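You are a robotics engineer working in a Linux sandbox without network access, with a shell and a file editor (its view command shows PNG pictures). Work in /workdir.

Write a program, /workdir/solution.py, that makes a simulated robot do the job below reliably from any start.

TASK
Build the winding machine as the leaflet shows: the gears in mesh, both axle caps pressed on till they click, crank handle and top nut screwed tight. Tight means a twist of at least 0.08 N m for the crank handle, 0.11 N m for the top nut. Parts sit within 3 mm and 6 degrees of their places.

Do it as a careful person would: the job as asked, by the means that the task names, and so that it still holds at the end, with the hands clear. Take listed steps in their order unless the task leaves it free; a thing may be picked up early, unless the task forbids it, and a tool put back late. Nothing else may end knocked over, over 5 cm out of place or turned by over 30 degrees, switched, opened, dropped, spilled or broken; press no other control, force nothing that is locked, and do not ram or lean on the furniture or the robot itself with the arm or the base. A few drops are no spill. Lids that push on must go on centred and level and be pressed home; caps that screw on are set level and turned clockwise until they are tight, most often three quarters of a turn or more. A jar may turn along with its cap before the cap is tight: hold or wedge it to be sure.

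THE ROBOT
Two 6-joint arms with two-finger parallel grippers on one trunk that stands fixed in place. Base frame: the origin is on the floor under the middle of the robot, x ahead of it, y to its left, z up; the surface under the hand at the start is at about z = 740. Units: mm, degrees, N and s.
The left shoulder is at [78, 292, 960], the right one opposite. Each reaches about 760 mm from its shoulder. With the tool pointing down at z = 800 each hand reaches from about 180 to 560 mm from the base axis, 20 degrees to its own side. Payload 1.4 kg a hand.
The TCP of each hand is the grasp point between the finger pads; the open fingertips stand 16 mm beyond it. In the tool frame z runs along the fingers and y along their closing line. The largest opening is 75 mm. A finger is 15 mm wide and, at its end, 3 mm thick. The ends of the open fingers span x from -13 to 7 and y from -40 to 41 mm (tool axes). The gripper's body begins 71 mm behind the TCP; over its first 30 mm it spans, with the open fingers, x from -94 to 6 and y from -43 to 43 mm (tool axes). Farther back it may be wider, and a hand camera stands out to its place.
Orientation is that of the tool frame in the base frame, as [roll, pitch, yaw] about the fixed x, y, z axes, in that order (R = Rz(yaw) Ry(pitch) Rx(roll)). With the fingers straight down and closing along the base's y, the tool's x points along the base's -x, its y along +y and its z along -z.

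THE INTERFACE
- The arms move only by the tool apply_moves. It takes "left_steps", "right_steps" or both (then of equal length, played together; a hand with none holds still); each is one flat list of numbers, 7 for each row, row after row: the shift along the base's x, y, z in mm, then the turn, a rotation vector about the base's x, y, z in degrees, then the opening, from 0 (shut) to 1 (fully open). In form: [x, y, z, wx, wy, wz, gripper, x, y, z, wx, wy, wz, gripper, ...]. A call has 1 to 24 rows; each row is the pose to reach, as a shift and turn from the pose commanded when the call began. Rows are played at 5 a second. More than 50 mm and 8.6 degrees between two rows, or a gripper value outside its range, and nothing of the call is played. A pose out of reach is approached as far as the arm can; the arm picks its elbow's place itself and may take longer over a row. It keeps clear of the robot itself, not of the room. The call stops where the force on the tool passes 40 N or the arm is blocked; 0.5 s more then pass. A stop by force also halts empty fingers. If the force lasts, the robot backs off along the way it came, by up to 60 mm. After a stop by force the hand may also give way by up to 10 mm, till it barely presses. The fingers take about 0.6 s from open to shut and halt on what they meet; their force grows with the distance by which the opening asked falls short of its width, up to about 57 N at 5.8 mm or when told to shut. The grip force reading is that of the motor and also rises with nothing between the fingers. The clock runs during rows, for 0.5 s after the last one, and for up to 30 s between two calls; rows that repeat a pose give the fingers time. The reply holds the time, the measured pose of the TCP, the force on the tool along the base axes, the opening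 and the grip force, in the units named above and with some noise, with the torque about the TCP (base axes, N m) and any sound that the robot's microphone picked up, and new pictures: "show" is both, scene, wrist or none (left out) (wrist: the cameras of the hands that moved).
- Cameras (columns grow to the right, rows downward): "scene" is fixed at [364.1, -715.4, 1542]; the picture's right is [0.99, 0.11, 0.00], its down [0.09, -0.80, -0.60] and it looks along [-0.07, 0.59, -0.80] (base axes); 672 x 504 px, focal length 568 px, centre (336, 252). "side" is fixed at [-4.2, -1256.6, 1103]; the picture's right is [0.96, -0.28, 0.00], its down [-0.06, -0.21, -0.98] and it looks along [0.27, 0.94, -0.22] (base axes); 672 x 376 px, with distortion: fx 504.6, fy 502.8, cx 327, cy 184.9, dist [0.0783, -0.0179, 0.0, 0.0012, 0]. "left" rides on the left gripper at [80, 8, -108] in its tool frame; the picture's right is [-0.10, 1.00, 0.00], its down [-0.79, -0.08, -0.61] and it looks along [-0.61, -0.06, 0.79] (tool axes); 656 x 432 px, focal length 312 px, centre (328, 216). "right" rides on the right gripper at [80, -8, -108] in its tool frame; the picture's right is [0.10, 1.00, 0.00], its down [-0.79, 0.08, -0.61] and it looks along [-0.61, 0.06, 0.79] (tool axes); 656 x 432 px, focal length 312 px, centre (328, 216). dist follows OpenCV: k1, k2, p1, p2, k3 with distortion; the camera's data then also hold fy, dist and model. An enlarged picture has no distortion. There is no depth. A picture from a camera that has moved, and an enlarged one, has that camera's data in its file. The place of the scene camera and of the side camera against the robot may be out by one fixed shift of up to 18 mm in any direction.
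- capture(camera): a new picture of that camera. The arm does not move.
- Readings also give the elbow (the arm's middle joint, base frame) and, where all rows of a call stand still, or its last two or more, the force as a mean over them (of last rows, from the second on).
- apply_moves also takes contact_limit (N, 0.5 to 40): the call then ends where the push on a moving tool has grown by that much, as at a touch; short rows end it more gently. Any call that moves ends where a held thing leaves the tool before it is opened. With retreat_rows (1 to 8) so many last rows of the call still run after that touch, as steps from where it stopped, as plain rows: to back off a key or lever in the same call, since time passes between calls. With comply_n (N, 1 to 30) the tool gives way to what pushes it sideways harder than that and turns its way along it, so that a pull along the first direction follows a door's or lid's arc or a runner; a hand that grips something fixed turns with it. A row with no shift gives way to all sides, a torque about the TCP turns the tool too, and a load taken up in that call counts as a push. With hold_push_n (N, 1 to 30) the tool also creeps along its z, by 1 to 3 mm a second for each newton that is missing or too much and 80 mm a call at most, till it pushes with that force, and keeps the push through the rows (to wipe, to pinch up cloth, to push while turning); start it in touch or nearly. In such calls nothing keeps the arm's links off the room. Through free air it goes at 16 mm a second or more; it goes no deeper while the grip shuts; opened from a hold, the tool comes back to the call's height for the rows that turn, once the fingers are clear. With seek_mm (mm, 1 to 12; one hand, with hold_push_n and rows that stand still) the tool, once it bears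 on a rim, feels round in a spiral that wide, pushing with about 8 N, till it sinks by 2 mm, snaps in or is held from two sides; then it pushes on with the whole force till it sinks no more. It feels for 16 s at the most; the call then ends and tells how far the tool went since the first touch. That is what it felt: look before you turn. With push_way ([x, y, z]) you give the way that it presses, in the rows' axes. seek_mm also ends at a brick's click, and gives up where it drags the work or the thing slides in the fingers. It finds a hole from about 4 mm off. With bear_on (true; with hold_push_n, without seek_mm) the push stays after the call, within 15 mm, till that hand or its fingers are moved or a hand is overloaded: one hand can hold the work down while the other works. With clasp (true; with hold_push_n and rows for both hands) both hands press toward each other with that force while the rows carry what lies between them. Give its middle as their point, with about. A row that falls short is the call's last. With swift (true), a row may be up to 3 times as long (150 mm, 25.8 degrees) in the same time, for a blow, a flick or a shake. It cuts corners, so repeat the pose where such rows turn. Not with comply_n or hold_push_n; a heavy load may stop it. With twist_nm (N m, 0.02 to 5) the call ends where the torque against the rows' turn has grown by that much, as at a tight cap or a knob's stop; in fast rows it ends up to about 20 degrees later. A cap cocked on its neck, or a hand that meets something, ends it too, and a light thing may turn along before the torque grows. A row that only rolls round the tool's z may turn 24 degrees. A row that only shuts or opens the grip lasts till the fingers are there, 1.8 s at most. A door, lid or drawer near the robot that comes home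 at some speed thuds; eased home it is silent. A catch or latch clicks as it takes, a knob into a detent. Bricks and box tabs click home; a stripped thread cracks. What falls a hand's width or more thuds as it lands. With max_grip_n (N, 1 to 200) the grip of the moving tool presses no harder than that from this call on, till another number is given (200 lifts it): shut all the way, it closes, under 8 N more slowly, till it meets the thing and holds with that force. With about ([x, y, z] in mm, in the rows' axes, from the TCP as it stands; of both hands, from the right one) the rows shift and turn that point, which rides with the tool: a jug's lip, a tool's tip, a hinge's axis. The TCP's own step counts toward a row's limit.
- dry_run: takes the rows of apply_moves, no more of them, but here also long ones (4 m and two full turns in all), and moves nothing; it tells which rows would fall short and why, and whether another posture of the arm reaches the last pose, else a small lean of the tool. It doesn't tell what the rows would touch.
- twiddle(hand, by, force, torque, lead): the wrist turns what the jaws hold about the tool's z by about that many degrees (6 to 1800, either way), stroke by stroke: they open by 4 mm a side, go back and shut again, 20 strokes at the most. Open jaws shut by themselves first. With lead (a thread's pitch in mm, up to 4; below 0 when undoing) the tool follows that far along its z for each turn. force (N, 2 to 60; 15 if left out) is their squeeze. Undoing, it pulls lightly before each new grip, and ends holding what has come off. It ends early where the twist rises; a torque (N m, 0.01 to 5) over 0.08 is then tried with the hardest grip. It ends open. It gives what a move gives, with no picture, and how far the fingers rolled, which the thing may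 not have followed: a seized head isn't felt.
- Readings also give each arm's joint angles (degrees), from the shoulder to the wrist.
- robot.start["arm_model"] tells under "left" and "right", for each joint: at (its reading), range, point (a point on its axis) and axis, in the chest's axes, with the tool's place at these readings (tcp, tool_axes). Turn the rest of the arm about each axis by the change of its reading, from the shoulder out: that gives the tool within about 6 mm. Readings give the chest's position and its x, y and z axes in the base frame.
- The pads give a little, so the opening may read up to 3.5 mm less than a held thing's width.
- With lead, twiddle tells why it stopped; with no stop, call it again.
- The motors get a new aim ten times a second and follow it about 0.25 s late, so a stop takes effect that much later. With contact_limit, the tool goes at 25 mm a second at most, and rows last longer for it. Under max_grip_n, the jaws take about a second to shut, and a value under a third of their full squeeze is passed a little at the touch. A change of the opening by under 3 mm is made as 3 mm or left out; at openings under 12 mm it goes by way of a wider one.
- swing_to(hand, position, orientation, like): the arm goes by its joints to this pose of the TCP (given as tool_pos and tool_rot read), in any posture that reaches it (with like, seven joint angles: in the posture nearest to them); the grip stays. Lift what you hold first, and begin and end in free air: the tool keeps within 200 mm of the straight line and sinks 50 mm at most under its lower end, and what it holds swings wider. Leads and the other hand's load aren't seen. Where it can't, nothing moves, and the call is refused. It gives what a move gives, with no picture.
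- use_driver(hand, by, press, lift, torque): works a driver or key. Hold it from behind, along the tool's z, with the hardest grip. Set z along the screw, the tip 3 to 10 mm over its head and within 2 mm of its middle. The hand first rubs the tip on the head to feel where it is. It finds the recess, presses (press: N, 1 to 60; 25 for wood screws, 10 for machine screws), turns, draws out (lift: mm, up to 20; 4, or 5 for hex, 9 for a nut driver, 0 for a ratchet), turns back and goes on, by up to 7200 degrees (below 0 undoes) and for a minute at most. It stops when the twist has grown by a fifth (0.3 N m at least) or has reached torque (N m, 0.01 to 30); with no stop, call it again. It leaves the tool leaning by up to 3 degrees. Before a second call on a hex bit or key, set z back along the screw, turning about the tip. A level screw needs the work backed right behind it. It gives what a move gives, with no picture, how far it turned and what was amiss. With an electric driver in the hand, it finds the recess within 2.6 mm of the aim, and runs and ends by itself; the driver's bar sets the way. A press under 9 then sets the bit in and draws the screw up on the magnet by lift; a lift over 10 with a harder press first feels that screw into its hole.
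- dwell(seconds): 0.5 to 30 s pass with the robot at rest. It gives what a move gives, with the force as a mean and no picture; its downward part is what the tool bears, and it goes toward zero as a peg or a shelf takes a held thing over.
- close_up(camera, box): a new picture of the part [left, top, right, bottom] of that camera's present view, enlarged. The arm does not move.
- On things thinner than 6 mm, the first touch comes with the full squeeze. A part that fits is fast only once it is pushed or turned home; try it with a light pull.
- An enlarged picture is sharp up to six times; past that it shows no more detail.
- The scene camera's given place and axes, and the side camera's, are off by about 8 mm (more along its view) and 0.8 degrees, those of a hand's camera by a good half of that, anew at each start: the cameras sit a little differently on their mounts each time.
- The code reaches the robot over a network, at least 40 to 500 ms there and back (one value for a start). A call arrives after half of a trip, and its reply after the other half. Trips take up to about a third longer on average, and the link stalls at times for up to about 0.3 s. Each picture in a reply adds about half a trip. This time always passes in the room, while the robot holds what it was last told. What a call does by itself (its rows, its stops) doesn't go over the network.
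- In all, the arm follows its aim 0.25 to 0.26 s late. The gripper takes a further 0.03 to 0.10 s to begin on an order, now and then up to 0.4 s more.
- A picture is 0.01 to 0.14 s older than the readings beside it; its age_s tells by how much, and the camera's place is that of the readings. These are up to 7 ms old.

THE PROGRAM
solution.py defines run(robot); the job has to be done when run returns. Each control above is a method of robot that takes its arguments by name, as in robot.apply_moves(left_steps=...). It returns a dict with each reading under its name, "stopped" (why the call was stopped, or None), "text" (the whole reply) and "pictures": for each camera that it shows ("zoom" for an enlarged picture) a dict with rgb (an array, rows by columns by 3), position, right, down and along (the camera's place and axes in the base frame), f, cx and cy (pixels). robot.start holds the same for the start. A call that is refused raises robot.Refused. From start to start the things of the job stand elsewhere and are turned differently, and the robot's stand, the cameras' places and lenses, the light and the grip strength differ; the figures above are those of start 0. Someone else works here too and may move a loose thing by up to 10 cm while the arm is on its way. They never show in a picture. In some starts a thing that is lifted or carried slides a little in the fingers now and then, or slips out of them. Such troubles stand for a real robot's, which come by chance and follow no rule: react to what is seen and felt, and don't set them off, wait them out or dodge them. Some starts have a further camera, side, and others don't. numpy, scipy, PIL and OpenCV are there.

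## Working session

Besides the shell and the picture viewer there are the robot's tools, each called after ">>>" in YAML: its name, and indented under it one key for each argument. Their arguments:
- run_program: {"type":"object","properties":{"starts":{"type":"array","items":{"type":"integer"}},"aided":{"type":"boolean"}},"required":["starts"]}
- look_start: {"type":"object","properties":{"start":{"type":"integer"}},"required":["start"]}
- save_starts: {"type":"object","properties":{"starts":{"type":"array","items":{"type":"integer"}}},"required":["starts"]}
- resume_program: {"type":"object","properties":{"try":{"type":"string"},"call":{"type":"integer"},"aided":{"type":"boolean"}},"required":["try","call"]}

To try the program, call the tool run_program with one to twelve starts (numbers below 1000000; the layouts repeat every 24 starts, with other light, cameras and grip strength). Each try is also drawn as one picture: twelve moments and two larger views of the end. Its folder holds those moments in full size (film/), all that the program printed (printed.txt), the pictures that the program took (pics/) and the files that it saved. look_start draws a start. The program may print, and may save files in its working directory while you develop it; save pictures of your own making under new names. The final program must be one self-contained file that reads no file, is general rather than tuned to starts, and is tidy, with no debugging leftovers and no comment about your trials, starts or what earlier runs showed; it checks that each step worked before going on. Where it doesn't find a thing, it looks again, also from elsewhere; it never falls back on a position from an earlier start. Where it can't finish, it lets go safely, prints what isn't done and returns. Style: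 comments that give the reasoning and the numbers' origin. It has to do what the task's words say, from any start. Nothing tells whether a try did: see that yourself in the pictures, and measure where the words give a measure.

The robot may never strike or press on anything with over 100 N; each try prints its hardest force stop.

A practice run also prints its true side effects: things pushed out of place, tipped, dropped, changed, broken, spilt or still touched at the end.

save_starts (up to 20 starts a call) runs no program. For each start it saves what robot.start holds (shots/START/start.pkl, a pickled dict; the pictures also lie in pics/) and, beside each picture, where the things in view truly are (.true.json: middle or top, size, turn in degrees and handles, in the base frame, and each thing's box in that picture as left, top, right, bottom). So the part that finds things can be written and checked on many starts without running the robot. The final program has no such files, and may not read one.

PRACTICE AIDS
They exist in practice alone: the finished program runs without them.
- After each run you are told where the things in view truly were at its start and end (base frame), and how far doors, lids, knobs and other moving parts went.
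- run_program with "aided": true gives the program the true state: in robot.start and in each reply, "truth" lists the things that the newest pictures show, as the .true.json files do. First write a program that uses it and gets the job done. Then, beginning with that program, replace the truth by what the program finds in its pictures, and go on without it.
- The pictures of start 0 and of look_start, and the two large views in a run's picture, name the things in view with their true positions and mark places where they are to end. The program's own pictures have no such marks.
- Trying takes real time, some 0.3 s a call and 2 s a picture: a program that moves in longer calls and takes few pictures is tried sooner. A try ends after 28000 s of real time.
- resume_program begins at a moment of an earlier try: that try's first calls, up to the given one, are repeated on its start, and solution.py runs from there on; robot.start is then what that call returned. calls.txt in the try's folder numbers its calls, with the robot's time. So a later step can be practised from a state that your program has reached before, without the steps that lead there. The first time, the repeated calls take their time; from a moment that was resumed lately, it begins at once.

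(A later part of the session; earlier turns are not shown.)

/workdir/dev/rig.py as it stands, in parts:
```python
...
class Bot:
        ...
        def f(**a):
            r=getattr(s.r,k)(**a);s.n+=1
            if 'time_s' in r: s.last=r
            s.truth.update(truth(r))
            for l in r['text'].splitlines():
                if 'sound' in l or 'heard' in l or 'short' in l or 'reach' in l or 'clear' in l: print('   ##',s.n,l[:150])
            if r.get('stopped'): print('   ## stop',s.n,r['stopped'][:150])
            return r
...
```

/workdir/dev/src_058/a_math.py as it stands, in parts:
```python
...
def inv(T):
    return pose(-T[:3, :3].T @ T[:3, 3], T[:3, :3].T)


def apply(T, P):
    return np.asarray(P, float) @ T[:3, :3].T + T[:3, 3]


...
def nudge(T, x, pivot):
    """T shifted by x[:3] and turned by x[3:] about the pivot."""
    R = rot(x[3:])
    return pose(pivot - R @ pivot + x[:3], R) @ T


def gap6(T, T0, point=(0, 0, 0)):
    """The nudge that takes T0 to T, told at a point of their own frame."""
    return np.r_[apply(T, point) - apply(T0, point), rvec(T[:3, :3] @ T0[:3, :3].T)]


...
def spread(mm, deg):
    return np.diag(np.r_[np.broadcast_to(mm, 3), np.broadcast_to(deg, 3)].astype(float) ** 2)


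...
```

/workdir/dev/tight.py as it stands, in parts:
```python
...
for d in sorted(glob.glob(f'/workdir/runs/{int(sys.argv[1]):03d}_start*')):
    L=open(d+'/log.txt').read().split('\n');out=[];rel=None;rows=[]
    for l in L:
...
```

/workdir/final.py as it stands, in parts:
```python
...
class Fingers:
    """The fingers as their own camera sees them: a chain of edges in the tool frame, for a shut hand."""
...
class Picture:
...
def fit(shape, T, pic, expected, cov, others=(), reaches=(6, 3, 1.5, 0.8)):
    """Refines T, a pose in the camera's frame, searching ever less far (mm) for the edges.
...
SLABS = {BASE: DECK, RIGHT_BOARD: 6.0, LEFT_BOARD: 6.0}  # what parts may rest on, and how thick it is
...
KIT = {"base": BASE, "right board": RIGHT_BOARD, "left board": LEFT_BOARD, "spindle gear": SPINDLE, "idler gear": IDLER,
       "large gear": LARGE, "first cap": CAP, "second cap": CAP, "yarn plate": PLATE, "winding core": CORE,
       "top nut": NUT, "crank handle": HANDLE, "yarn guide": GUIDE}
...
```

View /workdir/v/m.jpg

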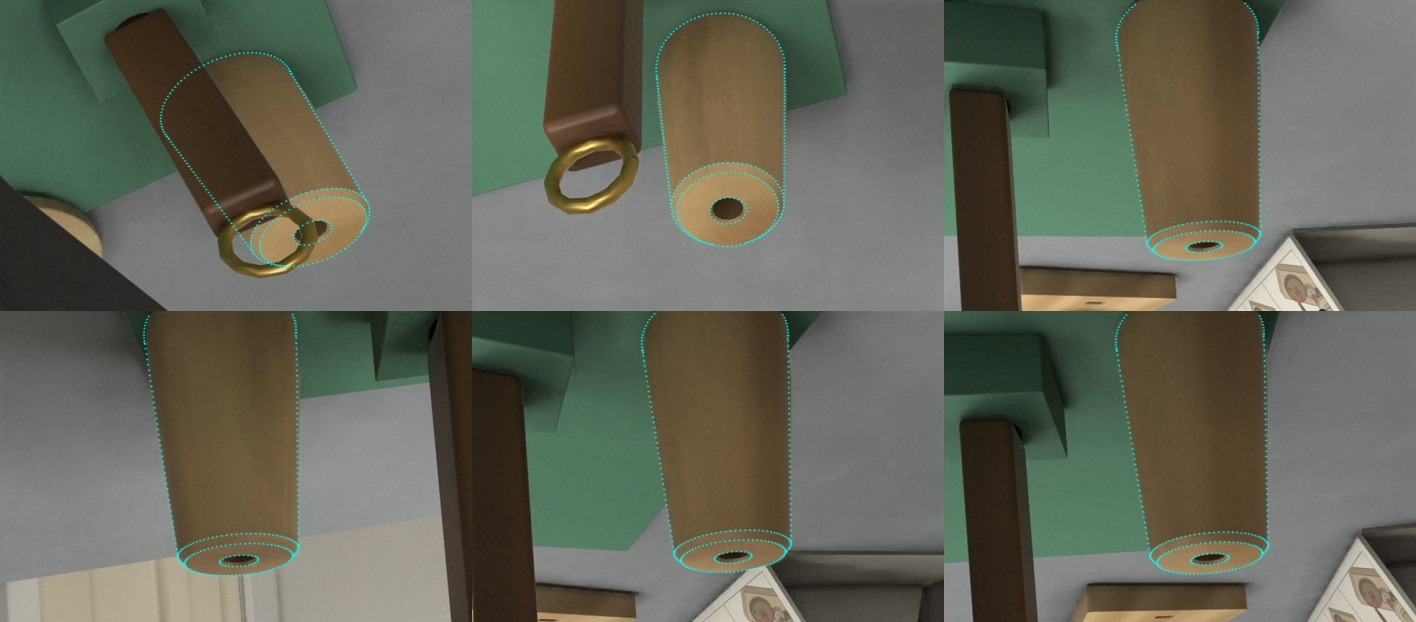

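```bash
cd /workdir; cat > /tmp/a3.py <<'E'
import sys,glob;sys.path.insert(0,'/workdir/dev')
from rig import *
from mos import mosaic
from multiprocessing import Pool
def one(f):
    out=[]
    try: L=pickle.load(open(f,'rb'))
    except Exception: return out
    for e in L:
        sh=KIT.get(e['name'])
        if sh is None or sh in SLABS or e['score']>0.5 : continue
        pic=Picture(dict(rgb=cv2.imdecode(e['jpg'],1),f=e['f'],cx=e['c'][0]+.5,cy=e['c'][1]+.5))
        T0=e['T0'];S=spread(6,3);rng=np.random.default_rng(0);mid=apply(T0,sh.mid)
        fi=Fingers();fi.gap=e['gap']
        others=[(KIT[k],inv(e['cam'])@P) for k,P in e['all'].items() if k!=e['name'] and 'board' not in k]+[(fi,e['tool'])]
        fits=[fit(sh,nudge(T0,np.r_[rng.normal(size=3)*4,0,0,0],mid),pic,T0,S,others,(7,4,2.5,1.5,.8,.5)) for _ in range(24)]
        T,sc,C,n=max(fits,key=lambda f:f[1]*min(f[3],40))
        out.append((f.split('/')[-2],e['n'],e['name'],e['held'],e['ok'],round(e['score'],2),round(sc,2),n,np.round(gap6(e['cam']@T,e['cam']@T0,sh.mid),1),sum(f[1]>sc-.03 for f in fits)))
    return out
if __name__=='__main__':
    fs=sorted(glob.glob('/workdir/runs/05[0-9]_*/log.pkl'));print(len(fs))
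    with Pool(4) as p:
        for o in p.imap(one,fs):
            for r in o:
                if r[6]>r[5]+.1 or not r[4]: print(*r)
E
nproc; time timeout 560 python3 /tmp/a3.py | cut -c1-170 | grep -v 059_start116 | tail -120; grep -n "LOW\b.*=\|HIGH.*=\|def leeway" -A3 src/a_math.py | head -40
```

```text
2
053_start85 517 spindle gear False False 0.0 0.42 16 [-8.  -0.3  0.2  0.7 -1.8  0.1] 1
053_start85 521 spindle gear False False 0.0 0.45 15 [-8.5 -1.9  0.9  0.1 -0.2  0.1] 1
053_start85 525 spindle gear False False 0.0 0.46 16 [-8.6 -0.9 -0.1  0.  -0.2  0.2] 1
053_start86 385 spindle gear False False 0.38 0.36 69 [ 0.1  1.9 -7.2  1.6 -3.1  3. ] 1
053_start86 459 spindle gear False False 0.0 0.56 24 [-4.6  0.1 -1.6 -2.1 -0.1 -0.4] 4
053_start86 469 spindle gear False False 0.0 0.48 14 [-4.8 -7.  -0.7  1.8 -1.2 -0. ] 1
053_start86 472 spindle gear False False 0.32 0.59 39 [ 9.8 -2.1  3.7  1.2  1.6  1.5] 7
053_start86 473 spindle gear False False 0.0 0.57 32 [-2.6 -9.9  1.6  0.2 -0.5  1.7] 1
053_start88 488 spindle gear False False 0.28 0.48 51 [-4.8 -7.1  0.5  0.8 -1.  -0.5] 17
053_start88 492 spindle gear False False 0.0 0.6 28 [-3.6 -5.7 -2.7  1.  -0.8 -0.2] 2
053_start88 495 spindle gear False False 0.0 0.35 20 [-7.8 -2.2  1.5  1.8 -2.9 -1.2] 1
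053_start88 496 spindle gear False False 0.0 0.0 0 [ 0.7  1.8 -1.8  0.   0.   0. ] 24
053_start88 499 spindle gear False False 0.0 0.55 31 [-7.7 -5.4  3.5  1.2 -2.  -4.8] 2
053_start88 500 spindle gear False False 0.0 0.0 0 [ 0.7  1.8 -1.8  0.   0.   0. ] 24
056_start102 556 spindle gear False False 0.41 0.76 35 [-0.7 -0.2 -0.4  1.4 -0.5 -1.2] 17
056_start102 560 spindle gear False False 0.39 0.83 32 [ 1.9  1.1 11.3  0.2  0.5  0.9] 7
056_start102 566 spindle gear False False 0.4 0.61 32 [-3.7 -1.1 -0.6  2.2 -0.4  0.2] 17
056_start102 569 spindle gear False False 0.28 0.68 25 [ 1.1 -0.7 -3.5  0.4 -1.8 -0.4] 14
056_start102 570 spindle gear False False 0.22 0.55 30 [-2.6 -0.3 -5.9  1.5 -0.2 -0.9] 11
056_start102 581 spindle gear False False 0.0 0.0 3 [ 0.8 -2.5 -0.6  0.   0.   0. ] 24
056_start102 582 spindle gear False False 0.0 0.64 36 [ 3.7 -8.3  0.9 -0.1 -0.2 -0.1] 1
056_start102 585 spindle gear False False 0.0 0.0 3 [ 0.8 -2.5 -0.6  0.   0.   0. ] 24
056_start102 586 spindle gear False False 0.0 0.53 27 [ 1.3 -7.9 -1.8  1.3  0.5  0.7] 1
056_start102 589 spindle gear False False 0.0 0.45 14 [-6.8 -4.3  5.   0.3 -2.9  0.4] 1
056_start102 590 spindle gear False False 0.0 0.72 30 [ 4.1 -8.   0.9 -1.1 -0.3  0.7] 1
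056_start108 69 spindle gear False False 0.07 0.06 381 [-13.1   1.7   8.6  -0.1   2.8   2.2] 24
056_start108 578 spindle gear False False 0.0 0.0 0 [ 2.2  1.  -1.1  0.   0.   0. ] 24
056_start108 582 spindle gear False False 0.0 0.35 21 [ 2.8  3.3 -0.1  0.7  0.9 -1.2] 2
056_start108 586 spindle gear False True 0.46 0.81 22 [ 1.9  0.6 -2.3  0.3  0.1 -0.3] 18
056_start108 634 winding core True False 0.35 0.36 222 [ 1.1  0.  -0.7  1.6  0.  -1. ] 17
056_start108 640 winding core True False 0.32 0.38 224 [ 1.  -0.  -0.5  1.4  0.3 -1.1] 12
056_start108 641 winding core True False 0.34 0.37 223 [ 1.   0.  -0.5  1.5  0.1 -1. ] 6
056_start113 307 first cap False False 0.09 0.09 175 [-3.6  3.3  3.4  0.5  0.9 -0. ] 24
056_start113 566 spindle gear False False 0.37 0.56 52 [-5.7  2.1 -7.1  1.1 -0.2  1.3] 20
056_start113 570 spindle gear False False 0.2 0.63 45 [-7.   0.8 -6.  -1.2  0.  -0.2] 6
056_start113 580 spindle gear False False 0.0 0.64 12 [-2.4 -6.4 -4.  -0.8 -0.2  0.2] 1
056_start113 584 spindle gear False False 0.0 0.7 38 [-5.4  0.  -8.2 -1.   0.8  0.3] 3
056_start113 592 spindle gear False False 0.0 0.5 17 [-4.9 -4.8 -2.1 -0.  -0.4 -0.3] 1
056_start113 597 spindle gear False False 0.4 0.56 47 [ 8.7 -0.1  4.5 -0.7  0.8 -0.7] 17
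056_start113 598 spindle gear False False 0.0 0.0 1 [ 2.2  0.1 -1.5  0.   0.   0. ] 24
056_start113 601 spindle gear False True 0.47 0.9 23 [-0.1  0.2  0.  -0.4 -1.4  2.2] 2
056_start113 602 spindle gear False False 0.0 0.0 1 [ 2.2  0.1 -1.4  0.   0.   0. ] 24
056_start113 605 spindle gear False False 0.35 0.54 38 [ 8.7 -0.2  5.2  0.4  0.9  0.4] 15
056_start113 606 spindle gear False False 0.0 0.0 3 [ 2.2  0.3 -1.4  0.   0.   0. ] 24
056_start114 434 spindle gear False False 0.36 0.5 61 [ 0.2  1.3 -0.3 -0.5  0.5 -0.5] 1
056_start114 506 spindle gear False False 0.41 0.71 32 [ 0.8 -2.7 -3.3 -1.3  0.4 -2.6] 17
056_start114 509 spindle gear False False 0.29 0.93 15 [-0.2 -0.4 -0.9 -0.1 -0.   0.2] 6
056_start114 510 spindle gear False False 0.0 0.76 16 [ 5.  -5.   5.2  0.1  0.5 -0.8] 1
056_start114 519 spindle gear False False 0.0 0.67 29 [ 7.6 -7.1 -3.8  0.7  0.6  1.7] 1
056_start114 520 spindle gear False False 0.0 0.0 0 [ 1.7 -1.2 -1.7  0.   0.   0. ] 24
056_start114 523 spindle gear False False 0.0 0.67 31 [ 8.  -6.3 -2.5  0.6  1.   3.2] 1
056_start114 524 spindle gear False False 0.0 0.0 0 [ 1.7 -1.2 -1.7  0.   0.   0. ] 24
056_start114 773 large gear False True 0.44 0.84 420 [-1.  -0.2  0.2 -0.5 -1.5  2.1] 10
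056_start114 780 large gear False False 0.24 0.73 364 [ 1.5 -6.6  0.7  0.5  0.8 -0.3] 9
056_start22 459 spindle gear False False 0.0 0.3 59 [ 4.5 -1.4  0.8 -1.2  1.8  0.9] 15
056_start22 499 spindle gear False False 0.0 0.0 0 [ 2.4  0.7 -1.   0.   0.   0. ] 24
056_start22 503 spindle gear False False 0.0 0.0 0 [ 2.4  0.6 -1.1  0.   0.   0. ] 24
056_start22 507 spindle gear False False 0.0 0.12 17 [ 6.1  4.7  5.7 -0.6  0.6  0.2] 1
056_start22 533 spindle gear False True 0.47 0.77 40 [ 2.1 -0.2 -1.4  0.1  1.6  0.1] 20
056_start22 536 spindle gear False False 0.4 0.5 34 [-0.3 -0.1 -3.5 -0.8  0.3  1.1] 21
056_start22 537 spindle gear False False 0.28 0.42 69 [-11.6  -0.4  -2.7  -1.6   0.1   0.5] 21
056_start22 546 spindle gear False False 0.0 0.41 27 [ 4.2 -3.9 -3.3 -0.6  3.1 -0.2] 2
056_start22 547 spindle gear False False 0.0 0.4 27 [-3.6 -4.8 -3.   1.9 -0.2  0.5] 4
056_start22 550 spindle gear False False 0.0 0.56 15 [-0.4 -0.9 -3.9  0.3  0.5  0.7] 3
056_start22 551 spindle gear False False 0.0 0.37 19 [-5.8  4.8  1.1  0.2 -0.6  0.3] 3
056_start22 562 spindle gear False False 0.0 0.54 13 [ 7.1 -1.5  0.2 -0.1 -0.8 -0.2] 1
056_start22 563 spindle gear False False 0.0 0.0 1 [ 2.4  0.4 -1.   0.   0.   0. ] 24
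056_start22 566 spindle gear False False 0.0 0.0 1 [-0.2  2.6 -0.7  0.   0.   0. ] 24
056_start22 567 spindle gear False False 0.0 0.0 0 [ 2.4  0.4 -1.   0.   0.   0. ] 24
056_start22 570 spindle gear False False 0.0 0.0 0 [-0.2  2.6 -0.7  0.   0.   0. ] 24
056_start22 571 spindle gear False False 0.0 0.0 0 [ 2.5  0.4 -0.9  0.   0.   0. ] 24
056_start22 1113 yarn guide True False 0.0 0.0 0 [ 1.8  1.5 -1.3  0.   0.   0. ] 24
056_start22 1132 yarn guide True False 0.0 0.0 6 [ 1.8  1.5 -1.3  0.   0.   0. ] 24
056_start98 478 spindle gear False False 0.3 0.45 48 [ 1.2  6.3 10.1 -0.4  0.4  0.2] 14
056_start98 515 spindle gear False False 0.4 0.62 31 [-0.7  1.7  0.3 -2.3 -1.3  0.5] 20
056_start98 516 spindle gear False False 0.26 0.62 35 [-1.  -1.4 -3.1 -0.5 -0.6 -0.9] 13
056_start98 525 spindle gear False False 0.0 0.36 26 [-8.  -2.5 -0.1 -0.2 -1.6  1.3] 2
056_start98 526 spindle gear False False 0.0 0.32 26 [ 1.1 -9.  -2.4  0.4 -0.3  0.2] 1
056_start98 529 spindle gear False False 0.0 0.38 32 [-7.4 -4.4  2.2 -0.8 -1.8  1.5] 2
056_start98 530 spindle gear False False 0.0 0.67 30 [ 5.1 -8.8  1.6  0.7  0.  -4.7] 1
057_start108 759 spindle gear False False 0.0 0.22 37 [ 1.8 -7.1  8.1  0.4  1.  -1. ] 1
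057_start108 763 spindle gear False False 0.0 0.24 42 [ 3.9 -7.5  5.8  0.2  0.3  0.9] 3
057_start108 767 spindle gear False True 0.46 0.84 22 [ 1.1 -0.7 -1.8 -0.1 -0.2 -0.4] 18
057_start108 802 spindle gear False False 0.27 0.47 40 [-9.2 -3.4  3.2 -0.4  0.2  0.6] 20
057_start108 803 spindle gear False False 0.0 0.51 30 [-3.7  1.8 -0.9 -0.7 -1.   1. ] 8
057_start108 807 spindle gear False False 0.0 0.0 4 [ 0.7  2.5 -0.7  0.   0.   0. ] 24
057_start108 808 spindle gear False False 0.0 0.33 20 [-6.4 -7.4  0.2 -0.7  0.6  0.2] 1
057_start108 811 spindle gear False False 0.0 0.0 2 [ 0.7  2.5 -0.7  0.   0.   0. ] 24
057_start108 812 spindle gear False False 0.0 0.51 27 [-6.5 -6.8 -0.5  1.  -1.3  7.3] 1
059_start126 543 spindle gear False False 0.27 0.56 45 [-5.1  1.  -5.5 -0.6  0.2 -0.9] 10
059_start126 547 spindle gear False False 0.23 0.58 42 [-3.9  1.5 -6.9  0.4 -0.2 -0.6] 12
059_start126 550 spindle gear False False 0.21 0.5 28 [ 1.1  0.3 -3.1 -0.3 -0.3  3.7] 21
059_start126 551 spindle gear False False 0.0 0.41 19 [-5.2 -4.7  1.1 -0.5 -0.1 -1.5] 2
059_start126 555 spindle gear False False 0.0 0.0 1 [-0.  -2.6 -0.6  0.   0.   0. ] 24
059_start126 556 spindle gear False False 0.0 0.0 0 [ 1.9 -0.1 -1.8  0.   0.   0. ] 24
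059_start126 559 spindle gear False False 0.0 0.0 0 [-0.  -2.6 -0.6  0.   0.   0. ] 24
059_start126 560 spindle gear False False 0.0 0.0 0 [ 2.  -0.  -1.8  0.   0.   0. ] 24
059_start126 783 crank handle False False 0.0 0.65 16 [ 8.7 -2.9 -2.7 -0.9 -4.2  0. ] 1
059_start126 788 crank handle False False 0.0 0.62 19 [ 8.6 -2.2  0.  -0.8 -3.7  0. ] 2
059_start126 799 crank handle False False 0.0 0.5 19 [10.1 -1.7  0.9 -0.8 -3.4  0. ] 1
059_start126 804 crank handle False False 0.0 0.62 18 [ 9.3 -2.5  0.5 -1.  -4.3  0. ] 2
059_start126 812 crank handle False False 0.0 0.52 22 [10.1 -2.3  1.5 -1.  -4.5  0. ] 1
059_start126 817 crank handle False False 0.0 0.6 19 [ 9.4 -2.3  1.8 -0.9 -3.9  0. ] 2
059_start126 827 crank handle False False 0.0 0.5 22 [ 9.8 -2.9 -1.1 -0.7 -3.4  0. ] 2
059_start126 832 crank handle False False 0.0 0.52 22 [ 9.6 -2.1  3.1 -0.9 -3.9  0. ] 2
059_start126 845 crank handle False False 0.0 0.5 23 [ 8.7 -2.3 -0.4 -0.9 -4.   0. ] 2
059_start137 481 spindle gear False True 0.46 0.66 41 [ 2.7 -1.2 -2.1 -0.   0.6 -1.5] 17
059_start137 485 spindle gear False False 0.32 0.46 64 [-7.6  0.5 -4.5 -1.8  0.6 -0.4] 21
059_start137 489 spindle gear False False 0.37 0.62 30 [ 2.8 -1.1 -2.7 -0.   0.7 -2.1] 20
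059_start137 493 spindle gear False False 0.13 0.42 50 [-6.4  1.1 -3.9  0.2 -0.9 -0.2] 9
059_start137 522 spindle gear False True 0.47 0.75 26 [ 2.6 -0.5 -3.   0.8 -0.4  0.5] 9
059_start137 546 spindle gear False False 0.4 0.64 40 [ 2.6 -0.8 -2.7  1.   1.3 -1.6] 14
059_start137 550 spindle gear False False 0.36 0.43 67 [-7.   2.7 -4.2  0.6 -0.5  0.9] 21
059_start137 554 spindle gear False False 0.35 0.44 70 [-8.5  3.6 -2.9  1.8 -0.1  0.6] 21
059_start137 558 spindle gear False False 0.0 0.44 15 [-4.  -4.6 -1.  -1.3  0.1 -0.3] 1
059_start137 561 spindle gear False False 0.26 0.5 24 [ 7.6 -0.1  5.3  0.9  1.5 -0.5] 11
059_start137 562 spindle gear False False 0.0 0.0 0 [ 2.2 -0.2 -1.4  0.   0.   0. ] 24
059_start137 565 spindle gear False False 0.23 0.49 37 [-6.7  1.4  2.4 -0.4  0.4 -0.6] 16
059_start137 566 spindle gear False False 0.0 0.0 0 [ 2.2 -0.2 -1.4  0.   0.   0. ] 24
059_start137 866 large gear False False 0.39 0.69 460 [ 1.7 -4.1  0.  -0.2  0.1  0.2] 10
108:LOW = np.array([-148.0, -88, 25, -88, 2, -118])
109:HIGH = np.array([173.0, 118, 175, 88, 178, 118])
110-UPPER_ARM, FOREARM, FOREARM_BEND = 264.0, np.hypot(245, 60), np.arctan2(60, 245)
111-
112-
--
163:def leeway(q):
164-    """Degrees left to the nearest joint's end; below zero the pose is out of reach."""
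165-    return np.minimum(q - LOW, HIGH - q).min(-1)
166-
real	2m19.465s
user	4m28.244s
sys	0m1.815s
```

```bash
cd /workdir; grep -H "TROUBLE" runs/05[3-9]_*/log.txt | sed 's/runs\///; s/\/log.txt//' | grep -v 059_start116 | cut -c1-190; for s in runs/05[458]_*; do echo "$s: $(grep -v built $s/printed.txt | cut -c1-90 | tr '\n' '|' | cut -c1-600)"; done
```

```text
053_start50:TROUBLE 985 the base is not where it was ['build:129', 'tighten_handle:331', 'surround:263', 'see_base:97', 'see:87', '__init__:20']
053_start58:TROUBLE 639 the top nut can't be brought to its place in this grasp ['build:127', 'put_nut:223', 'bring:265']
053_start58:TROUBLE 651 the top nut can't be brought to its place in this grasp ['build:127', 'put_nut:223', 'bring:265']
053_start65:TROUBLE 150 the crank handle is not to be seen ['prepare:105', 'survey:290', 'find:324']
053_start65:TROUBLE 833 the crank handle is not to be seen ['build:127', 'obtain:224', 'find:324']
053_start73:TROUBLE 962 the left arm fell 25 mm short ['build:129', 'tighten_handle:336', 'wind:307', 'turn:296', 'follow:166']
053_start79:TROUBLE 217 the large gear is not where it was ['build:127', 'obtain:232', 'take:108', 'see:87', '__init__:20']
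053_start80:TROUBLE 370 the yarn plate is not where it was ['build:127', 'obtain:232', 'take:108', 'see:87', '__init__:20']
053_start85:TROUBLE 963 the right arm fell 26 mm short ['build:129', 'tighten_handle:336', 'wind:307', 'turn:296', 'follow:166']
056_start102:TROUBLE 389 the base is not where it was ['put_cap:159', 'leave:287', 'height:303', 'see_base:99', 'see:89', '__init__:20']
056_start108:TROUBLE 69 the spindle gear is not where it was ['build:129', 'obtain:232', 'take:110', 'see:89', '__init__:20']
056_start108:TROUBLE 474 the left arm was stopped in row 8 (left hand): the held thing left the tool ['lift:136', 'rise:201', 'line:195', 'follow:162', 'send:127', 'heed:133']
056_start108:TROUBLE 619 the left arm is far off its aim ['build:129', 'put_core:117', 'enter:227', 'trim:235']
056_start108:TROUBLE 634 the winding core is not where it was ['build:129', 'put_core:111', 'read_recess:99', 'show_underside:93', 'see:89', '__init__:20']
056_start108:TROUBLE 682 the left arm was stopped in row 6 (left hand): the held thing left the tool ['lift:136', 'rise:201', 'line:195', 'follow:162', 'send:127', 'heed:133']
056_start108:TROUBLE 800 the winding core is not to be seen ['build:129', 'obtain:224', 'find:333']
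056_start108:TROUBLE 917 the winding core is not to be seen ['build:129', 'obtain:224', 'find:333']
056_start108:TROUBLE 1035 the winding core is not to be seen ['build:129', 'obtain:224', 'find:333']
056_start108:TROUBLE 1151 the winding core is not to be seen ['build:129', 'obtain:224', 'find:333']
056_start108:TROUBLE 1267 the winding core is not to be seen ['build:129', 'obtain:224', 'find:333']
056_start108:TROUBLE 1383 the winding core is not to be seen ['build:129', 'obtain:224', 'find:333']
056_start108:TROUBLE 1499 the winding core is not to be seen ['build:129', 'obtain:224', 'find:333']
056_start108:TROUBLE 1499 the winding core could not be fitted ['build:140']
056_start113:TROUBLE 307 the first cap is not where it was ['build:129', 'obtain:232', 'take:110', 'see:89', '__init__:20']
056_start114:TROUBLE 785 there is no clear way for the left arm ['build:131', 'tighten_handle:333', 'surround:260', 'park:47', 'go:42']
056_start22:TROUBLE 1113 the yarn guide is not where it was ['build:129', 'put_guide:124', 'enter:225', 'check:204', '__init__:20']
056_start22:TROUBLE 1132 the yarn guide is not where it was ['build:129', 'put_guide:124', 'enter:225', 'check:204', '__init__:20']
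059_start126:TROUBLE 846 the crank handle does not go on ['build:129', 'put_handle:241', 'start_thread:211', 'ease:258']
059_start137:TROUBLE 493 the left arm is far off its aim ['build:129', 'put_core:117', 'enter:227', 'trim:235']
runs/054_start100: At the winding core: the left arm was stopped in row 6 (left hand): the held thing left th|
runs/054_start101: At the yarn guide: the base is not where it was.|
runs/054_start103: At the winding core: the winding core is not where it was.|
runs/054_start104: 
runs/054_start106: At the spindle gear: the spindle gear is not where it was.|
runs/054_start107: At the yarn guide: the left arm is far off its aim.|
runs/054_start108: At the winding core: the left arm is far off its aim.|At the winding core: the winding core binds on its axle.|
runs/054_start110: At the yarn plate: the left arm was stopped in row 6 (left hand): the held thing left the |
runs/054_start111: 
runs/054_start113: At the crank handle: the crank handle is not to be seen.|
runs/054_start115: 
runs/054_start98: At the crank handle: the base is not where it was.|
runs/055_start102: At the crank handle: the base is not where it was.|
runs/055_start105: 
runs/055_start109: 
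runs/055_start112: 
runs/055_start114: At the crank handle: the left arm was stopped in row 8 (right hand): the held thing left t|
runs/055_start20: 
runs/055_start21: 
runs/055_start22: At the yarn guide: the yarn guide is not where it was.|At the yarn guide: the yarn guide is not where it was.|
runs/055_start23: 
runs/055_start96: 
runs/055_start97: At the idler gear: the idler gear is not where it was.|
runs/055_start99: At the winding core: the left arm was stopped in row 8 (left hand): the held thing left th|
runs/058_start116: At the winding core: the winding core is not where it was.|At the winding core: the winding core is not where it was.|At the winding core: the winding core is not where it was.|At the winding core: the winding core is not where it was.|
runs/058_start117: 
runs/058_start118: At the spindle gear: the spindle gear is not where it was.|At the yarn guide: the yarn guide is not where it was.|At the yarn guide: the yarn guide is not where it was.|
runs/058_start119: 
runs/058_start122: 
runs/058_start124: At the spindle gear: the spindle gear is not where it was.|
runs/058_start126: At the crank handle: the crank handle does not go on.|At the crank handle: the crank handle does not go on.|
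runs/058_start130: At the top nut: the right arm was stopped in row 6 (right hand): the held thing left the t|
runs/058_start131: At the winding core: the left arm is far off its aim.|
runs/058_start132: At the idler gear: the idler gear is not where it was.|
runs/058_start137: At the crank handle: the crank handle is not to be seen.|
runs/058_start138: At the yarn plate: the left arm was stopped in row 7 (left hand): the held thing left the |
```

```bash
cd /workdir; cat src/i_find.py; cat build.py
```

```text
from h_hands import *

# ---------------------------------------------------------------- finding things by colour and outline

# Per part: its colour, the stretch of its axis that shows this colour, and the tilts at which it can rest.
# Small tilts are those on a board's edge; near 90 it lies on its side, at 180 on its head.
LOOKS = {LARGE: ("wood", 0, 22, (0,)), IDLER: ("wood", 0, 22, (0, 10, 180)), PLATE: ("wood", 0, 16, (0,)),
         SPINDLE: ("wood", 0, 68, (0, 12, 100)), CORE: ("wood", 0, 60, (0, 12, 94, 180)),
         HANDLE: ("wood", 7.9, 60, (0, 84, 96)), GUIDE: ("wood", 15.1, 89, (0, 90)),
         CAP: ("red", 0, 14, (0, 22, 90, 180)), NUT: ("brass", 0, 17, (0, 20, 90, 180))}
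# The score that tells a loose part for sure. Half of the core's edges are chamfers that show only faintly;
# the guide's few straight edges match many a shadow.
SURE = collections.defaultdict(lambda: 0.52, {CORE: 0.44, GUIDE: 0.62})
CELL = 4.0
CHART = np.stack(np.meshgrid(np.arange(120, 900, CELL), np.arange(-700, 620, CELL), [TABLE + 8]), -1)[:, :, 0]


def hull(pixels):
    return cv2.convexHull(np.asarray(pixels, np.float32))[:, 0]


def centroid(polygon):
    m = cv2.moments(polygon)
    return np.array([m["m10"], m["m01"]]) / (m["m00"] + 1e-9)


def tints(pic):
    """Logarithms of red over green, green over blue, and brightness."""
    r, g, b = np.log(cv2.GaussianBlur(pic.rgb.astype(np.float32), (0, 0), 0.8) + 4).transpose(2, 0, 1)
    return np.dstack([r - g, g - b, (r + g + b) / 3])


class Overview:
    """A whole picture, sorted into colours. Light and camera tint everything alike, so colours are told by
    how they differ from the table, which is the bluest large thing in view."""

    def __init__(self, pic, camera, mount, fingers):
        self.pic, self.camera = pic, camera
        v, u = np.mgrid[4:pic.size[1]:8, 4:pic.size[0]:8]
        rays = np.dstack([(np.dstack([u, v]) - pic.centre) / pic.f, np.ones(u.shape)]).reshape(-1, 3)
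        hidden = fingers.hides(apply(mount, 300 * rays), mount[:3, 3]).reshape(u.shape)
        self.clear = cv2.resize(cv2.dilate(np.uint8(hidden), np.ones((3, 3))), tuple(pic.size), interpolation=0) == 0
        self.cells = apply(inv(camera), CHART)
        F = tints(pic)
        work = self.charted(self.clear) & (np.abs(CHART[..., :2] - [450, -40]) < [190, 520]).all(-1)
        table = self.charted(F)[work] if work.sum() > 200 else F[self.clear]
        table = table[table[:, 2] > np.median(table[:, 2]) - 0.6]
        table = np.median(table[table[:, 1] < np.percentile(table[:, 1], 10) + 0.08], 0)
        red, yellow, bright = (F - table).transpose(2, 0, 1)
        # Typical (red, yellow): light wood (0.18, 0.31), dark wood (0.31, 0.32), brass (0.2, 0.66),
        # caps (0.9, 0), boards (-0.36, 0.21). The limits lie between them.
        self.masks = {"red": red - yellow > 0.42, "brass": (yellow > 0.46) & (yellow - red > 0.3) & (red > 0),
                      "green": red < -0.18, "white": (bright > 0.25) & (np.abs(red) < 0.12) & (yellow < 0.17)}
        self.masks["wood"] = (red > 0.06) & (yellow > 0.15) & ~self.masks["red"]
        self.dark = (red > 0.25) & (bright < -0.35)
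        # The table's top is convex, so it is the hull of its large bare stretches.
        bare = np.uint8((np.abs(red) < 0.06) & (np.abs(yellow) < 0.12) & (np.abs(bright) < 0.5) & self.clear)
        stretches = cv2.findContours(cv2.morphologyEx(bare, cv2.MORPH_OPEN, np.ones((7, 7))), cv2.RETR_EXTERNAL,
                                     cv2.CHAIN_APPROX_SIMPLE)[0]
        top = [s[:, 0] for s in stretches if cv2.contourArea(s) > 1500] or [np.zeros((1, 2))]
        self.beyond = cv2.fillConvexPoly(0 * bare, np.int32(hull(np.vstack(top))), 1) == 0

    def charted(self, image):
        """What the picture shows at each of the chart's cells."""
        u = np.where(self.cells[..., 2:] > 30, self.pic.pixels(self.cells), -9).astype(np.float32)
        return cv2.remap(image.astype(np.float32), u[..., 0], u[..., 1], cv2.INTER_NEAREST).astype(image.dtype)

    def outline(self, points):
        return hull(self.pic.pixels(apply(inv(self.camera), points)))

    def point(self, pixel, z):
        ray = self.camera[:3, :3] @ np.r_[(pixel - self.pic.centre) / self.pic.f, 1]
        return self.camera[:3, 3] + ray * (z - self.camera[2, 3]) / min(ray[2], -0.05)

    def blobs(self, colour, known):
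        """Outlines of the patches of this colour that lie wholly in view and belong to no known thing."""
        mask = np.uint8(self.masks[colour] & self.clear)
        for thing in known:
            for solid in (s for s in thing.shape.solids if not s.hole):
                P = apply(thing.pose, np.vstack([p for p, _ in solid.edges(np.array([1e3, 0, 0]), 6)]))
                if apply(inv(self.camera), P)[:, 2].min() < 30:
                    continue
                covered = cv2.dilate(cv2.fillConvexPoly(0 * mask, np.int32(self.outline(P)), 1), np.ones((5, 5))) > 0
                if thing.shape in SLABS and solid is thing.shape.solids[0]:
                    covered &= (thing.shape is BASE and colour == "wood") & ~self.dark
                mask[covered] = 0
        rim = cv2.dilate(np.uint8(~self.clear), np.ones((3, 3)), borderValue=1) > 0
        # A wooden floor runs together with a part at the table's edge, so what is mostly floor is cut off there.
        labels = cv2.connectedComponents(cv2.morphologyEx(mask, cv2.MORPH_OPEN, np.ones((3, 3))))[1]
        size, off, cut = (np.bincount(labels.ravel(), w.ravel()) for w in (labels > 0, self.beyond, rim))
        floor = ((off > 0.7 * size) & (cut > 0))[labels] & self.beyond
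        mask = cv2.morphologyEx(np.uint8((labels > 0) & ~floor), cv2.MORPH_OPEN, np.ones((3, 3)))
        paper = cv2.dilate(np.uint8(self.masks["white"]), np.ones((7, 7))) > 0  # the leaflet shows parts too
        for contour in cv2.findContours(mask, cv2.RETR_LIST, cv2.CHAIN_APPROX_NONE)[0]:
            u = contour[:, 0]
            if cv2.contourArea(contour, True) < -15 and rim[u[:, 1], u[:, 0]].mean() < 0.1 and (
                    paper[u[:, 1], u[:, 0]].mean() < 0.6):
                yield hull(u + 0.6 * (u - u.mean(0)) / (np.linalg.norm(u - u.mean(0), axis=1)[:, None] + 1e-6))

    def guesses(self, blob, shape, scene):
        """For each way in which the part can rest, the pose that covers the blob best, with the overlap."""
        _, low, high, tilts = LOOKS[shape]
        body = shape.corners[(shape.corners[:, 2] >= low) & (shape.corners[:, 2] <= high)]
        middle, area = centroid(blob), cv2.contourArea(blob)
        spot = self.point(middle, TABLE + 15)
        if not 150 < spot[0] < 800 or abs(spot[1]) > 660 or np.linalg.norm(spot - self.camera[:3, 3]) > 540:
            return
        for tilt in tilts:
            tries = []
            for way in np.arange(0, 360, 360 if tilt % 180 == 0 else 15 if tilt > 45 else 60):
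                T = pose(spot, rot([0, 0, way]) @ rot([0, tilt, 0]))
                for _ in range(3):
                    P = apply(T, shape.corners)
                    T = raised(T, (scene.ground(P) - P[:, 2]).max())
                    z, outline = apply(T, body)[:, 2].mean(), self.outline(apply(T, body))
                    shift = middle - centroid(outline)
                    T = pose(self.point(middle, z) - self.point(middle - shift, z)) @ T
                shared = cv2.intersectConvexConvex(blob, np.float32(outline + shift))[0]
                tries.append((shared / (area + cv2.contourArea(outline) - shared), T))
                if tries[0][0] < 0.25:
                    break
            yield max(tries, key=lambda t: t[0])


class Chart:
    """The table from above, pieced together from overviews."""

    def __init__(self):
        self.seen, self.votes = 0, dict.fromkeys(("wood", "green", "white"), 0)

    def add(self, view):
        clear = view.charted(view.clear) * (300 / np.maximum(view.cells[..., 2], 300)) ** 4
        # Later pictures count more, since things may have been moved.
        self.seen = 0.5 * self.seen + clear
        for colour in self.votes:
            self.votes[colour] = 0.5 * self.votes[colour] + clear * (2 * view.charted(view.masks[colour]) - 1)

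    def rectangle(self, colour, size, yaws, where):
        """The pose, among the cells where, of the rectangle with most of this colour in it and least around it."""
        share, best = np.float32(self.votes[colour] / (self.seen + 1e-4)), (-1, None)
        n = int(np.hypot(*size) / 2 / CELL) + 7
        grid = np.stack(np.meshgrid(*[np.arange(-n, n + 1) * CELL] * 2, [0]), -1)[:, :, 0]
        for yaw in yaws:
            P = (grid @ rot([0, 0, yaw]))[..., :2]
            out = (np.abs(P) - np.divide(size, 2)).max(-1)
            # Of the leaflet only the foot is sought; behind that it goes on.
            inner, ring = out < 0, (out > 0) & (out < 20) & (P[..., 0] < (size[0] / 2 if colour == "white" else np.inf))
            kernel = np.float32(inner / inner.sum() - ring / ring.sum()) / 2
            score = np.where(where, cv2.filter2D(share, -1, kernel, borderType=cv2.BORDER_CONSTANT), -1)
            if score.max() > best[0]:
                best = score.max(), pose([*CHART.reshape(-1, 3)[score.argmax(), :2], TABLE], rot([0, 0, yaw]))
        return best


class Search(Hands):
    def __init__(self, robot):
        super().__init__(robot)
        self.probe = Thing(self.belief, "probe", CAP)

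    def overview(self, arm, x, y, distance=400, yaw=None):
        self.park(self.other(arm))
        if arm.gap < 70:
            arm.grip(75)
        # A second look at the same place comes from a slightly different side.
        yaw = (-25 * SIDE[arm.hand] if yaw is None else yaw) + self.random.uniform(-25, 25)
        if any(self.view(arm, np.array([x, y, TABLE]), mm, yaw, 0) for mm in (distance, 280)):
            return Overview(arm.picture(), arm.camera.pose, arm.camera.local, arm.fingers.shape)

    def find_slab(self, arm, slab, x, y):
        """Finds the base or a board near this place: its rectangle by colour, then its pose by edges."""
        colour, size, chart = "wood" if slab is self.base else "green", 2 * slab.shape.hi[:2], Chart()
        near = (np.linalg.norm(CHART[..., :2] - [x, y], axis=-1) < 230) & (CHART[..., 0] > 250)
        aim, yaw, slab.known = np.array([x, y]), None, False
        for shift in ((0, 0), (0, 0), (110, 0), (0, 0), (-80, 0), (0, 0), (0, 130), (0, -130), (0, 0)):
            view = self.overview(arm, *(aim + shift), yaw=yaw)
            if view is None:
                continue
            chart.add(view)
            score, T = chart.rectangle(colour, size, range(0, 180, 4), near)
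            print('rect', slab.name, score, T[:2, 3], heading(T[:, 0]))
            centred, aim = np.linalg.norm(T[:2, 3] - aim - shift) < 120, T[:2, 3] if score > 0.3 else aim
            if score > 0.4 and centred and self.fit_slab(arm, slab, T):
                return
            if score > 0.4 and slab is self.base:
                # Both its ends show best when it lies across the picture.
                yaw = wrap(heading(T[:, 1]) + 25 * SIDE[arm.hand], 180) - 25 * SIDE[arm.hand]
        raise Trouble(f"the {slab.name} is not to be seen")

    def fit_slab(self, arm, slab, T):
        """The long sides alone fit either way round and anywhere along; what stands on the slab decides."""
        pic, turn, tries = self.zoom(arm, apply(T, slab.shape.corners), 45), np.kron(np.eye(2), T[:3, :3]), []
        cov = turn @ spread((12, 10, 0.2), (0.05, 0.05, 4)) @ turn.T
        for along in (0, 25, -25, 50, -50)[:5 if slab is self.base else 1]:
            for way in (0, 180):
                slab.put(T @ spin(way) @ pose([along, 0, 0]), cov)
                found = self.match(arm, pic, slab)
                tries.append((found.score + self.fittings(arm, pic, slab, found.pose), found.score, found.pose))
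            if max(t[1] for t in tries) > 0.68:
                break
        print('flips', [(round(float(t[0] - t[1]), 2), round(float(t[1]), 2)) for t in tries])
        _, score, seen = max(tries, key=lambda t: t[0])
        T = arm.camera.pose @ seen
        slab.put(pose([*T[:2, 3], TABLE]) @ spin(twist(T)), cov / 4)
        slab.known = score > 0.55 and self.measure(arm, pic, slab)
        return slab.known

    def find_leaflet(self, chart):
        """The leaflet is 420 mm wide and leans back by 27 degrees. Its foot shows as a thin white margin."""
        where = (CHART[..., 0] > self.base.pose[0, 3] + 100) & (np.abs(CHART[..., 1]) < 170)
        T = chart.rectangle("white", (16, 420), range(-6, 7, 3), where)[1]
        self.leaflet = T @ pose([-8, 0, 0], rot([0, 27, 0]))

    def printed(self, view, blob):
        """Whether a patch is one of the leaflet's drawings."""
        eye, point = apply(inv(self.leaflet), [view.camera[:3, 3], view.point(centroid(blob), TABLE + 15)])
        return point[0] > 15 and abs(np.interp(0, [eye[0], point[0]], [eye[1], point[1]])) < 205

    def spot(self, arm, view):
        """Tells what each unexplained patch of a part's colour is, by its edges in an enlarged picture."""
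        loose = [t for t in self.things.values() if t.shape in LOOKS and (t.parent is None or not t.known)]
        scene = self.scene()
        for colour in ("red", "brass", "wood"):
            for blob in list(view.blobs(colour, [t for t in self.things.values() if t.known])):
                if self.printed(view, blob):
                    continue
                guesses = sorted(((overlap, shape, T) for shape in {t.shape for t in loose} if LOOKS[shape][0] == colour
                                  for overlap, T in view.guesses(blob, shape, scene)), key=lambda g: -g[0])[:6]
                guesses = [g for g in guesses if g[0] > max(0.55, guesses[0][0] - 0.2)]
                if all(t.known for t in loose if any(g[1] is t.shape for g in guesses)):
                    continue
                pic = self.zoom(arm, apply(guesses[0][2], guesses[0][1].corners), 10)
                score, overlap, shape, T, cov = self.identify(arm, pic, guesses)
                missing = [t for t in loose if t.shape is shape and not t.known]
                # Red and brass tell the part by themselves; there, good edges make up for a patch that is not whole.
                cover = 0.65 if shape in (GUIDE, CORE) else 0.58 if colour == "wood" else 1.1 - score
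                if missing and score > SURE[shape] and overlap > cover:
                    missing[0].put(T, cov)
                    self.measure(arm, pic, missing[0])
                    if shape is LARGE:
                        self.find_insert(arm, pic, missing[0])

    def identify(self, arm, pic, guesses):
        """The guess that explains most edges, covers the patch, and needn't sink into the table for it."""
        tries = []
        for overlap, shape, T in guesses:
            turn = np.kron(np.eye(2), T[:3, :3])
            cov = spread((4, 4, 2.5), 0) + turn @ spread(0, (8, 8, max(shape.period / 3, 1))) @ turn.T
            self.probe.shape = shape
            self.probe.put(T, cov)
            found = self.match(arm, pic, self.probe)
            sunk = apply(T, shape.mid)[2] - apply(arm.camera.pose @ found.pose, shape.mid)[2]
            tries.append((found, overlap - (sunk / 18) ** 2, shape, T, cov))
        most = max(t[0].edges for t in tries) + 1
        print('tries', [(next(k for k, v in KIT.items() if v is t[2])[-6:], round(angle(t[3][:3, 2], UP)), round(t[0].score, 2), t[0].edges, round(t[1], 2)) for t in tries])
        found, *guess = max(tries, key=lambda t: (t[0].score - FOUND) * t[0].edges / most + t[1] / 2)
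        return found.score, *guess

    def find_insert(self, arm, pic, gear):
        """The teeth tell the large gear's turn only up to a tooth; the bright brass tells the rest."""
        ring = np.array([[CRANK, 0, 10] + rot([0, 0, a]) @ [4.3, 0, 0] for a in range(0, 360, 20)])
        T, F = inv(arm.camera.pose) @ gear.pose, tints(pic)
        u = np.float32([pic.pixels(apply(T @ spin(yaw), ring)) for yaw in YAWS])
        brass = np.median(cv2.remap(F[..., 1] - F[..., 0] + 0.3 * F[..., 2], u[..., 0], u[..., 1], cv2.INTER_LINEAR), 1)
        print('insert', np.sort(brass - np.median(brass))[-3:])
        gear.local = gear.local @ spin(YAWS[brass.argmax()])
        return brass.max() - np.median(brass) > 0.2

    def calibrate(self, arm):
        """Views of the base from several sides show how far the arm's readings are off."""
        self.park(self.other(arm))
        for yaw, lean in ((-30, 5), (10, 20), (-70, 5), (-40, 35)):
            there = self.view(arm, apply(self.base.pose, [0, 0, 40]), 330, yaw * SIDE[arm.hand], lean)
            if there and not self.look(arm, self.base, SHOVED):
                self.probe.shape = BASE
                self.probe.put(pose(), spread(0, 0), self.base)
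                self.probe.hand_to(None, spread(0, 0))
                self.find_slab(arm, self.base, *self.base.pose[:2, 3])
                # Up to 45 mm and 5 degrees it is not the base that has moved, but the arms that disagree.
                if np.linalg.norm(gap6(self.base.pose, self.probe.pose) * [1, 1, 1, 9, 9, 9]) < 45:
                    self.base.equate(self.probe)

    def survey(self):
        for arm in self.arms.values():
            arm.sync()
            arm.grip(75)
            self.measure(arm, arm.picture(), arm.fingers)
        self.find_slab(self.arms["right"], self.base, 420, -20)  # the middle of the table
        for arm in self.arms["right"], self.arms["left"]:
            self.calibrate(arm)
            x, y = self.base.pose[:2, 3]
            self.find_slab(arm, self.things[arm.hand + " board"], x + 20, y / 2 + 320 * SIDE[arm.hand])
        self.things["yarn guide"].put(self.things["left board"].pose @ HOLDER, spread((1.5, 1.5, 1), (1, 1, 3)))
        self.confirm(self.things["yarn guide"])
        # The leaflet stands behind the base and is charted first; the parts lie on and around the boards.
        chart, inner = Chart(), (200, -240)
        for shifts in [inner], [(-80, 0), (100, 40), inner]:
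            for arm, (dx, dy) in itertools.product(self.arms.values(), shifts):
                board = self.things[arm.hand + " board"].mid
                view = self.overview(arm, board[0] + dx, board[1] + dy * SIDE[arm.hand])
                if view:
                    chart.add(view)
                    if self.leaflet is not None:
                        self.spot(arm, view)
            self.find_leaflet(chart)
        for part in self.things.values():
            # A part that stays hidden is sought again when its turn comes.
            with contextlib.suppress(Trouble):
                if not part.known:
                    self.find(part)

    def nearer(self, y):
        return min((a for a in self.arms.values() if not a.held), key=lambda a: -y * SIDE[a.hand])

    def confirm(self, part):
        """Forgets where a loose part is, unless a close look shows it there."""
        arm, score = self.nearer(part.mid[1]), 0
        self.park(self.other(arm))
        past = [t for t in self.things.values() if t.known and t is not part]
        if self.view(arm, part.mid, 280, -25 * SIDE[arm.hand], 0, past):
            part.loosen(NUDGED / 4)
            pic = self.zoom(arm, apply(part.pose, part.shape.corners), 12)
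            score = self.match(arm, pic, part).score
        part.known = score > SURE[part.shape] and self.measure(arm, pic, part)
        return part.known

    def find(self, part):
        """Looks for a part all over the table, first where it was last."""
        if part.known and self.confirm(part):
            return
        x, y = self.base.pose[:2, 3]
        spots = [(x + dx, y / 2 + dy, 400) for dx in (-110, 40, 190) for dy in (-450, -270, -90, 90, 270, 450)]
        # For a part that has not been seen yet, the search begins beside the base, on the side of its board.
        side = SIDE["left" if part.shape in (PLATE, CORE, NUT, GUIDE) else "right"]
        last = part.mid[:2] if part.local[:3, 3].any() else np.array([x, y + 330 * side])
        spots.sort(key=lambda s: np.linalg.norm(s[:2] - last))
        # What has been dropped or moved lies within about 100 mm. The closer looks differ in each search.
        around = [(*(last + 100 * rot([0, 0, way])[:2, 0]), 330) for way in (180, 60, -60)]
        dx, dy = self.random.uniform(-80, 80, 2)
        for x, y, distance in [(*last, 300)] + around + spots + [(x + dx, y + dy, 280) for x, y, _ in spots]:
            arm = self.nearer(y)
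            view = self.overview(arm, x, y, distance)
            if view:
                self.spot(arm, view)
            if part.known:
                return
        raise Trouble(f"the {part.name} is not to be seen")
"""joins src/*.py into one file; debug prints (single quotes) are dropped"""
import glob,re,sys
out=[]
for f in sorted(glob.glob('/workdir/src/?_*.py')):
    lines=[l for l in open(f).read().split('\n') if not re.match(r'from [a-z]_\w+ import \*',l) and not l.strip().startswith("print('")]
    out.append('\n'.join(lines).strip('\n'))
text='\n\n\n'.join(out)+'\n'
open(sys.argv[1] if sys.argv[1:] else '/workdir/final.py','w').write(text)
print(len(text.split('\n')),'lines;','long:',[i+1 for i,l in enumerate(text.split('\n')) if len(l)>120])
compile(text,'x','exec')
```

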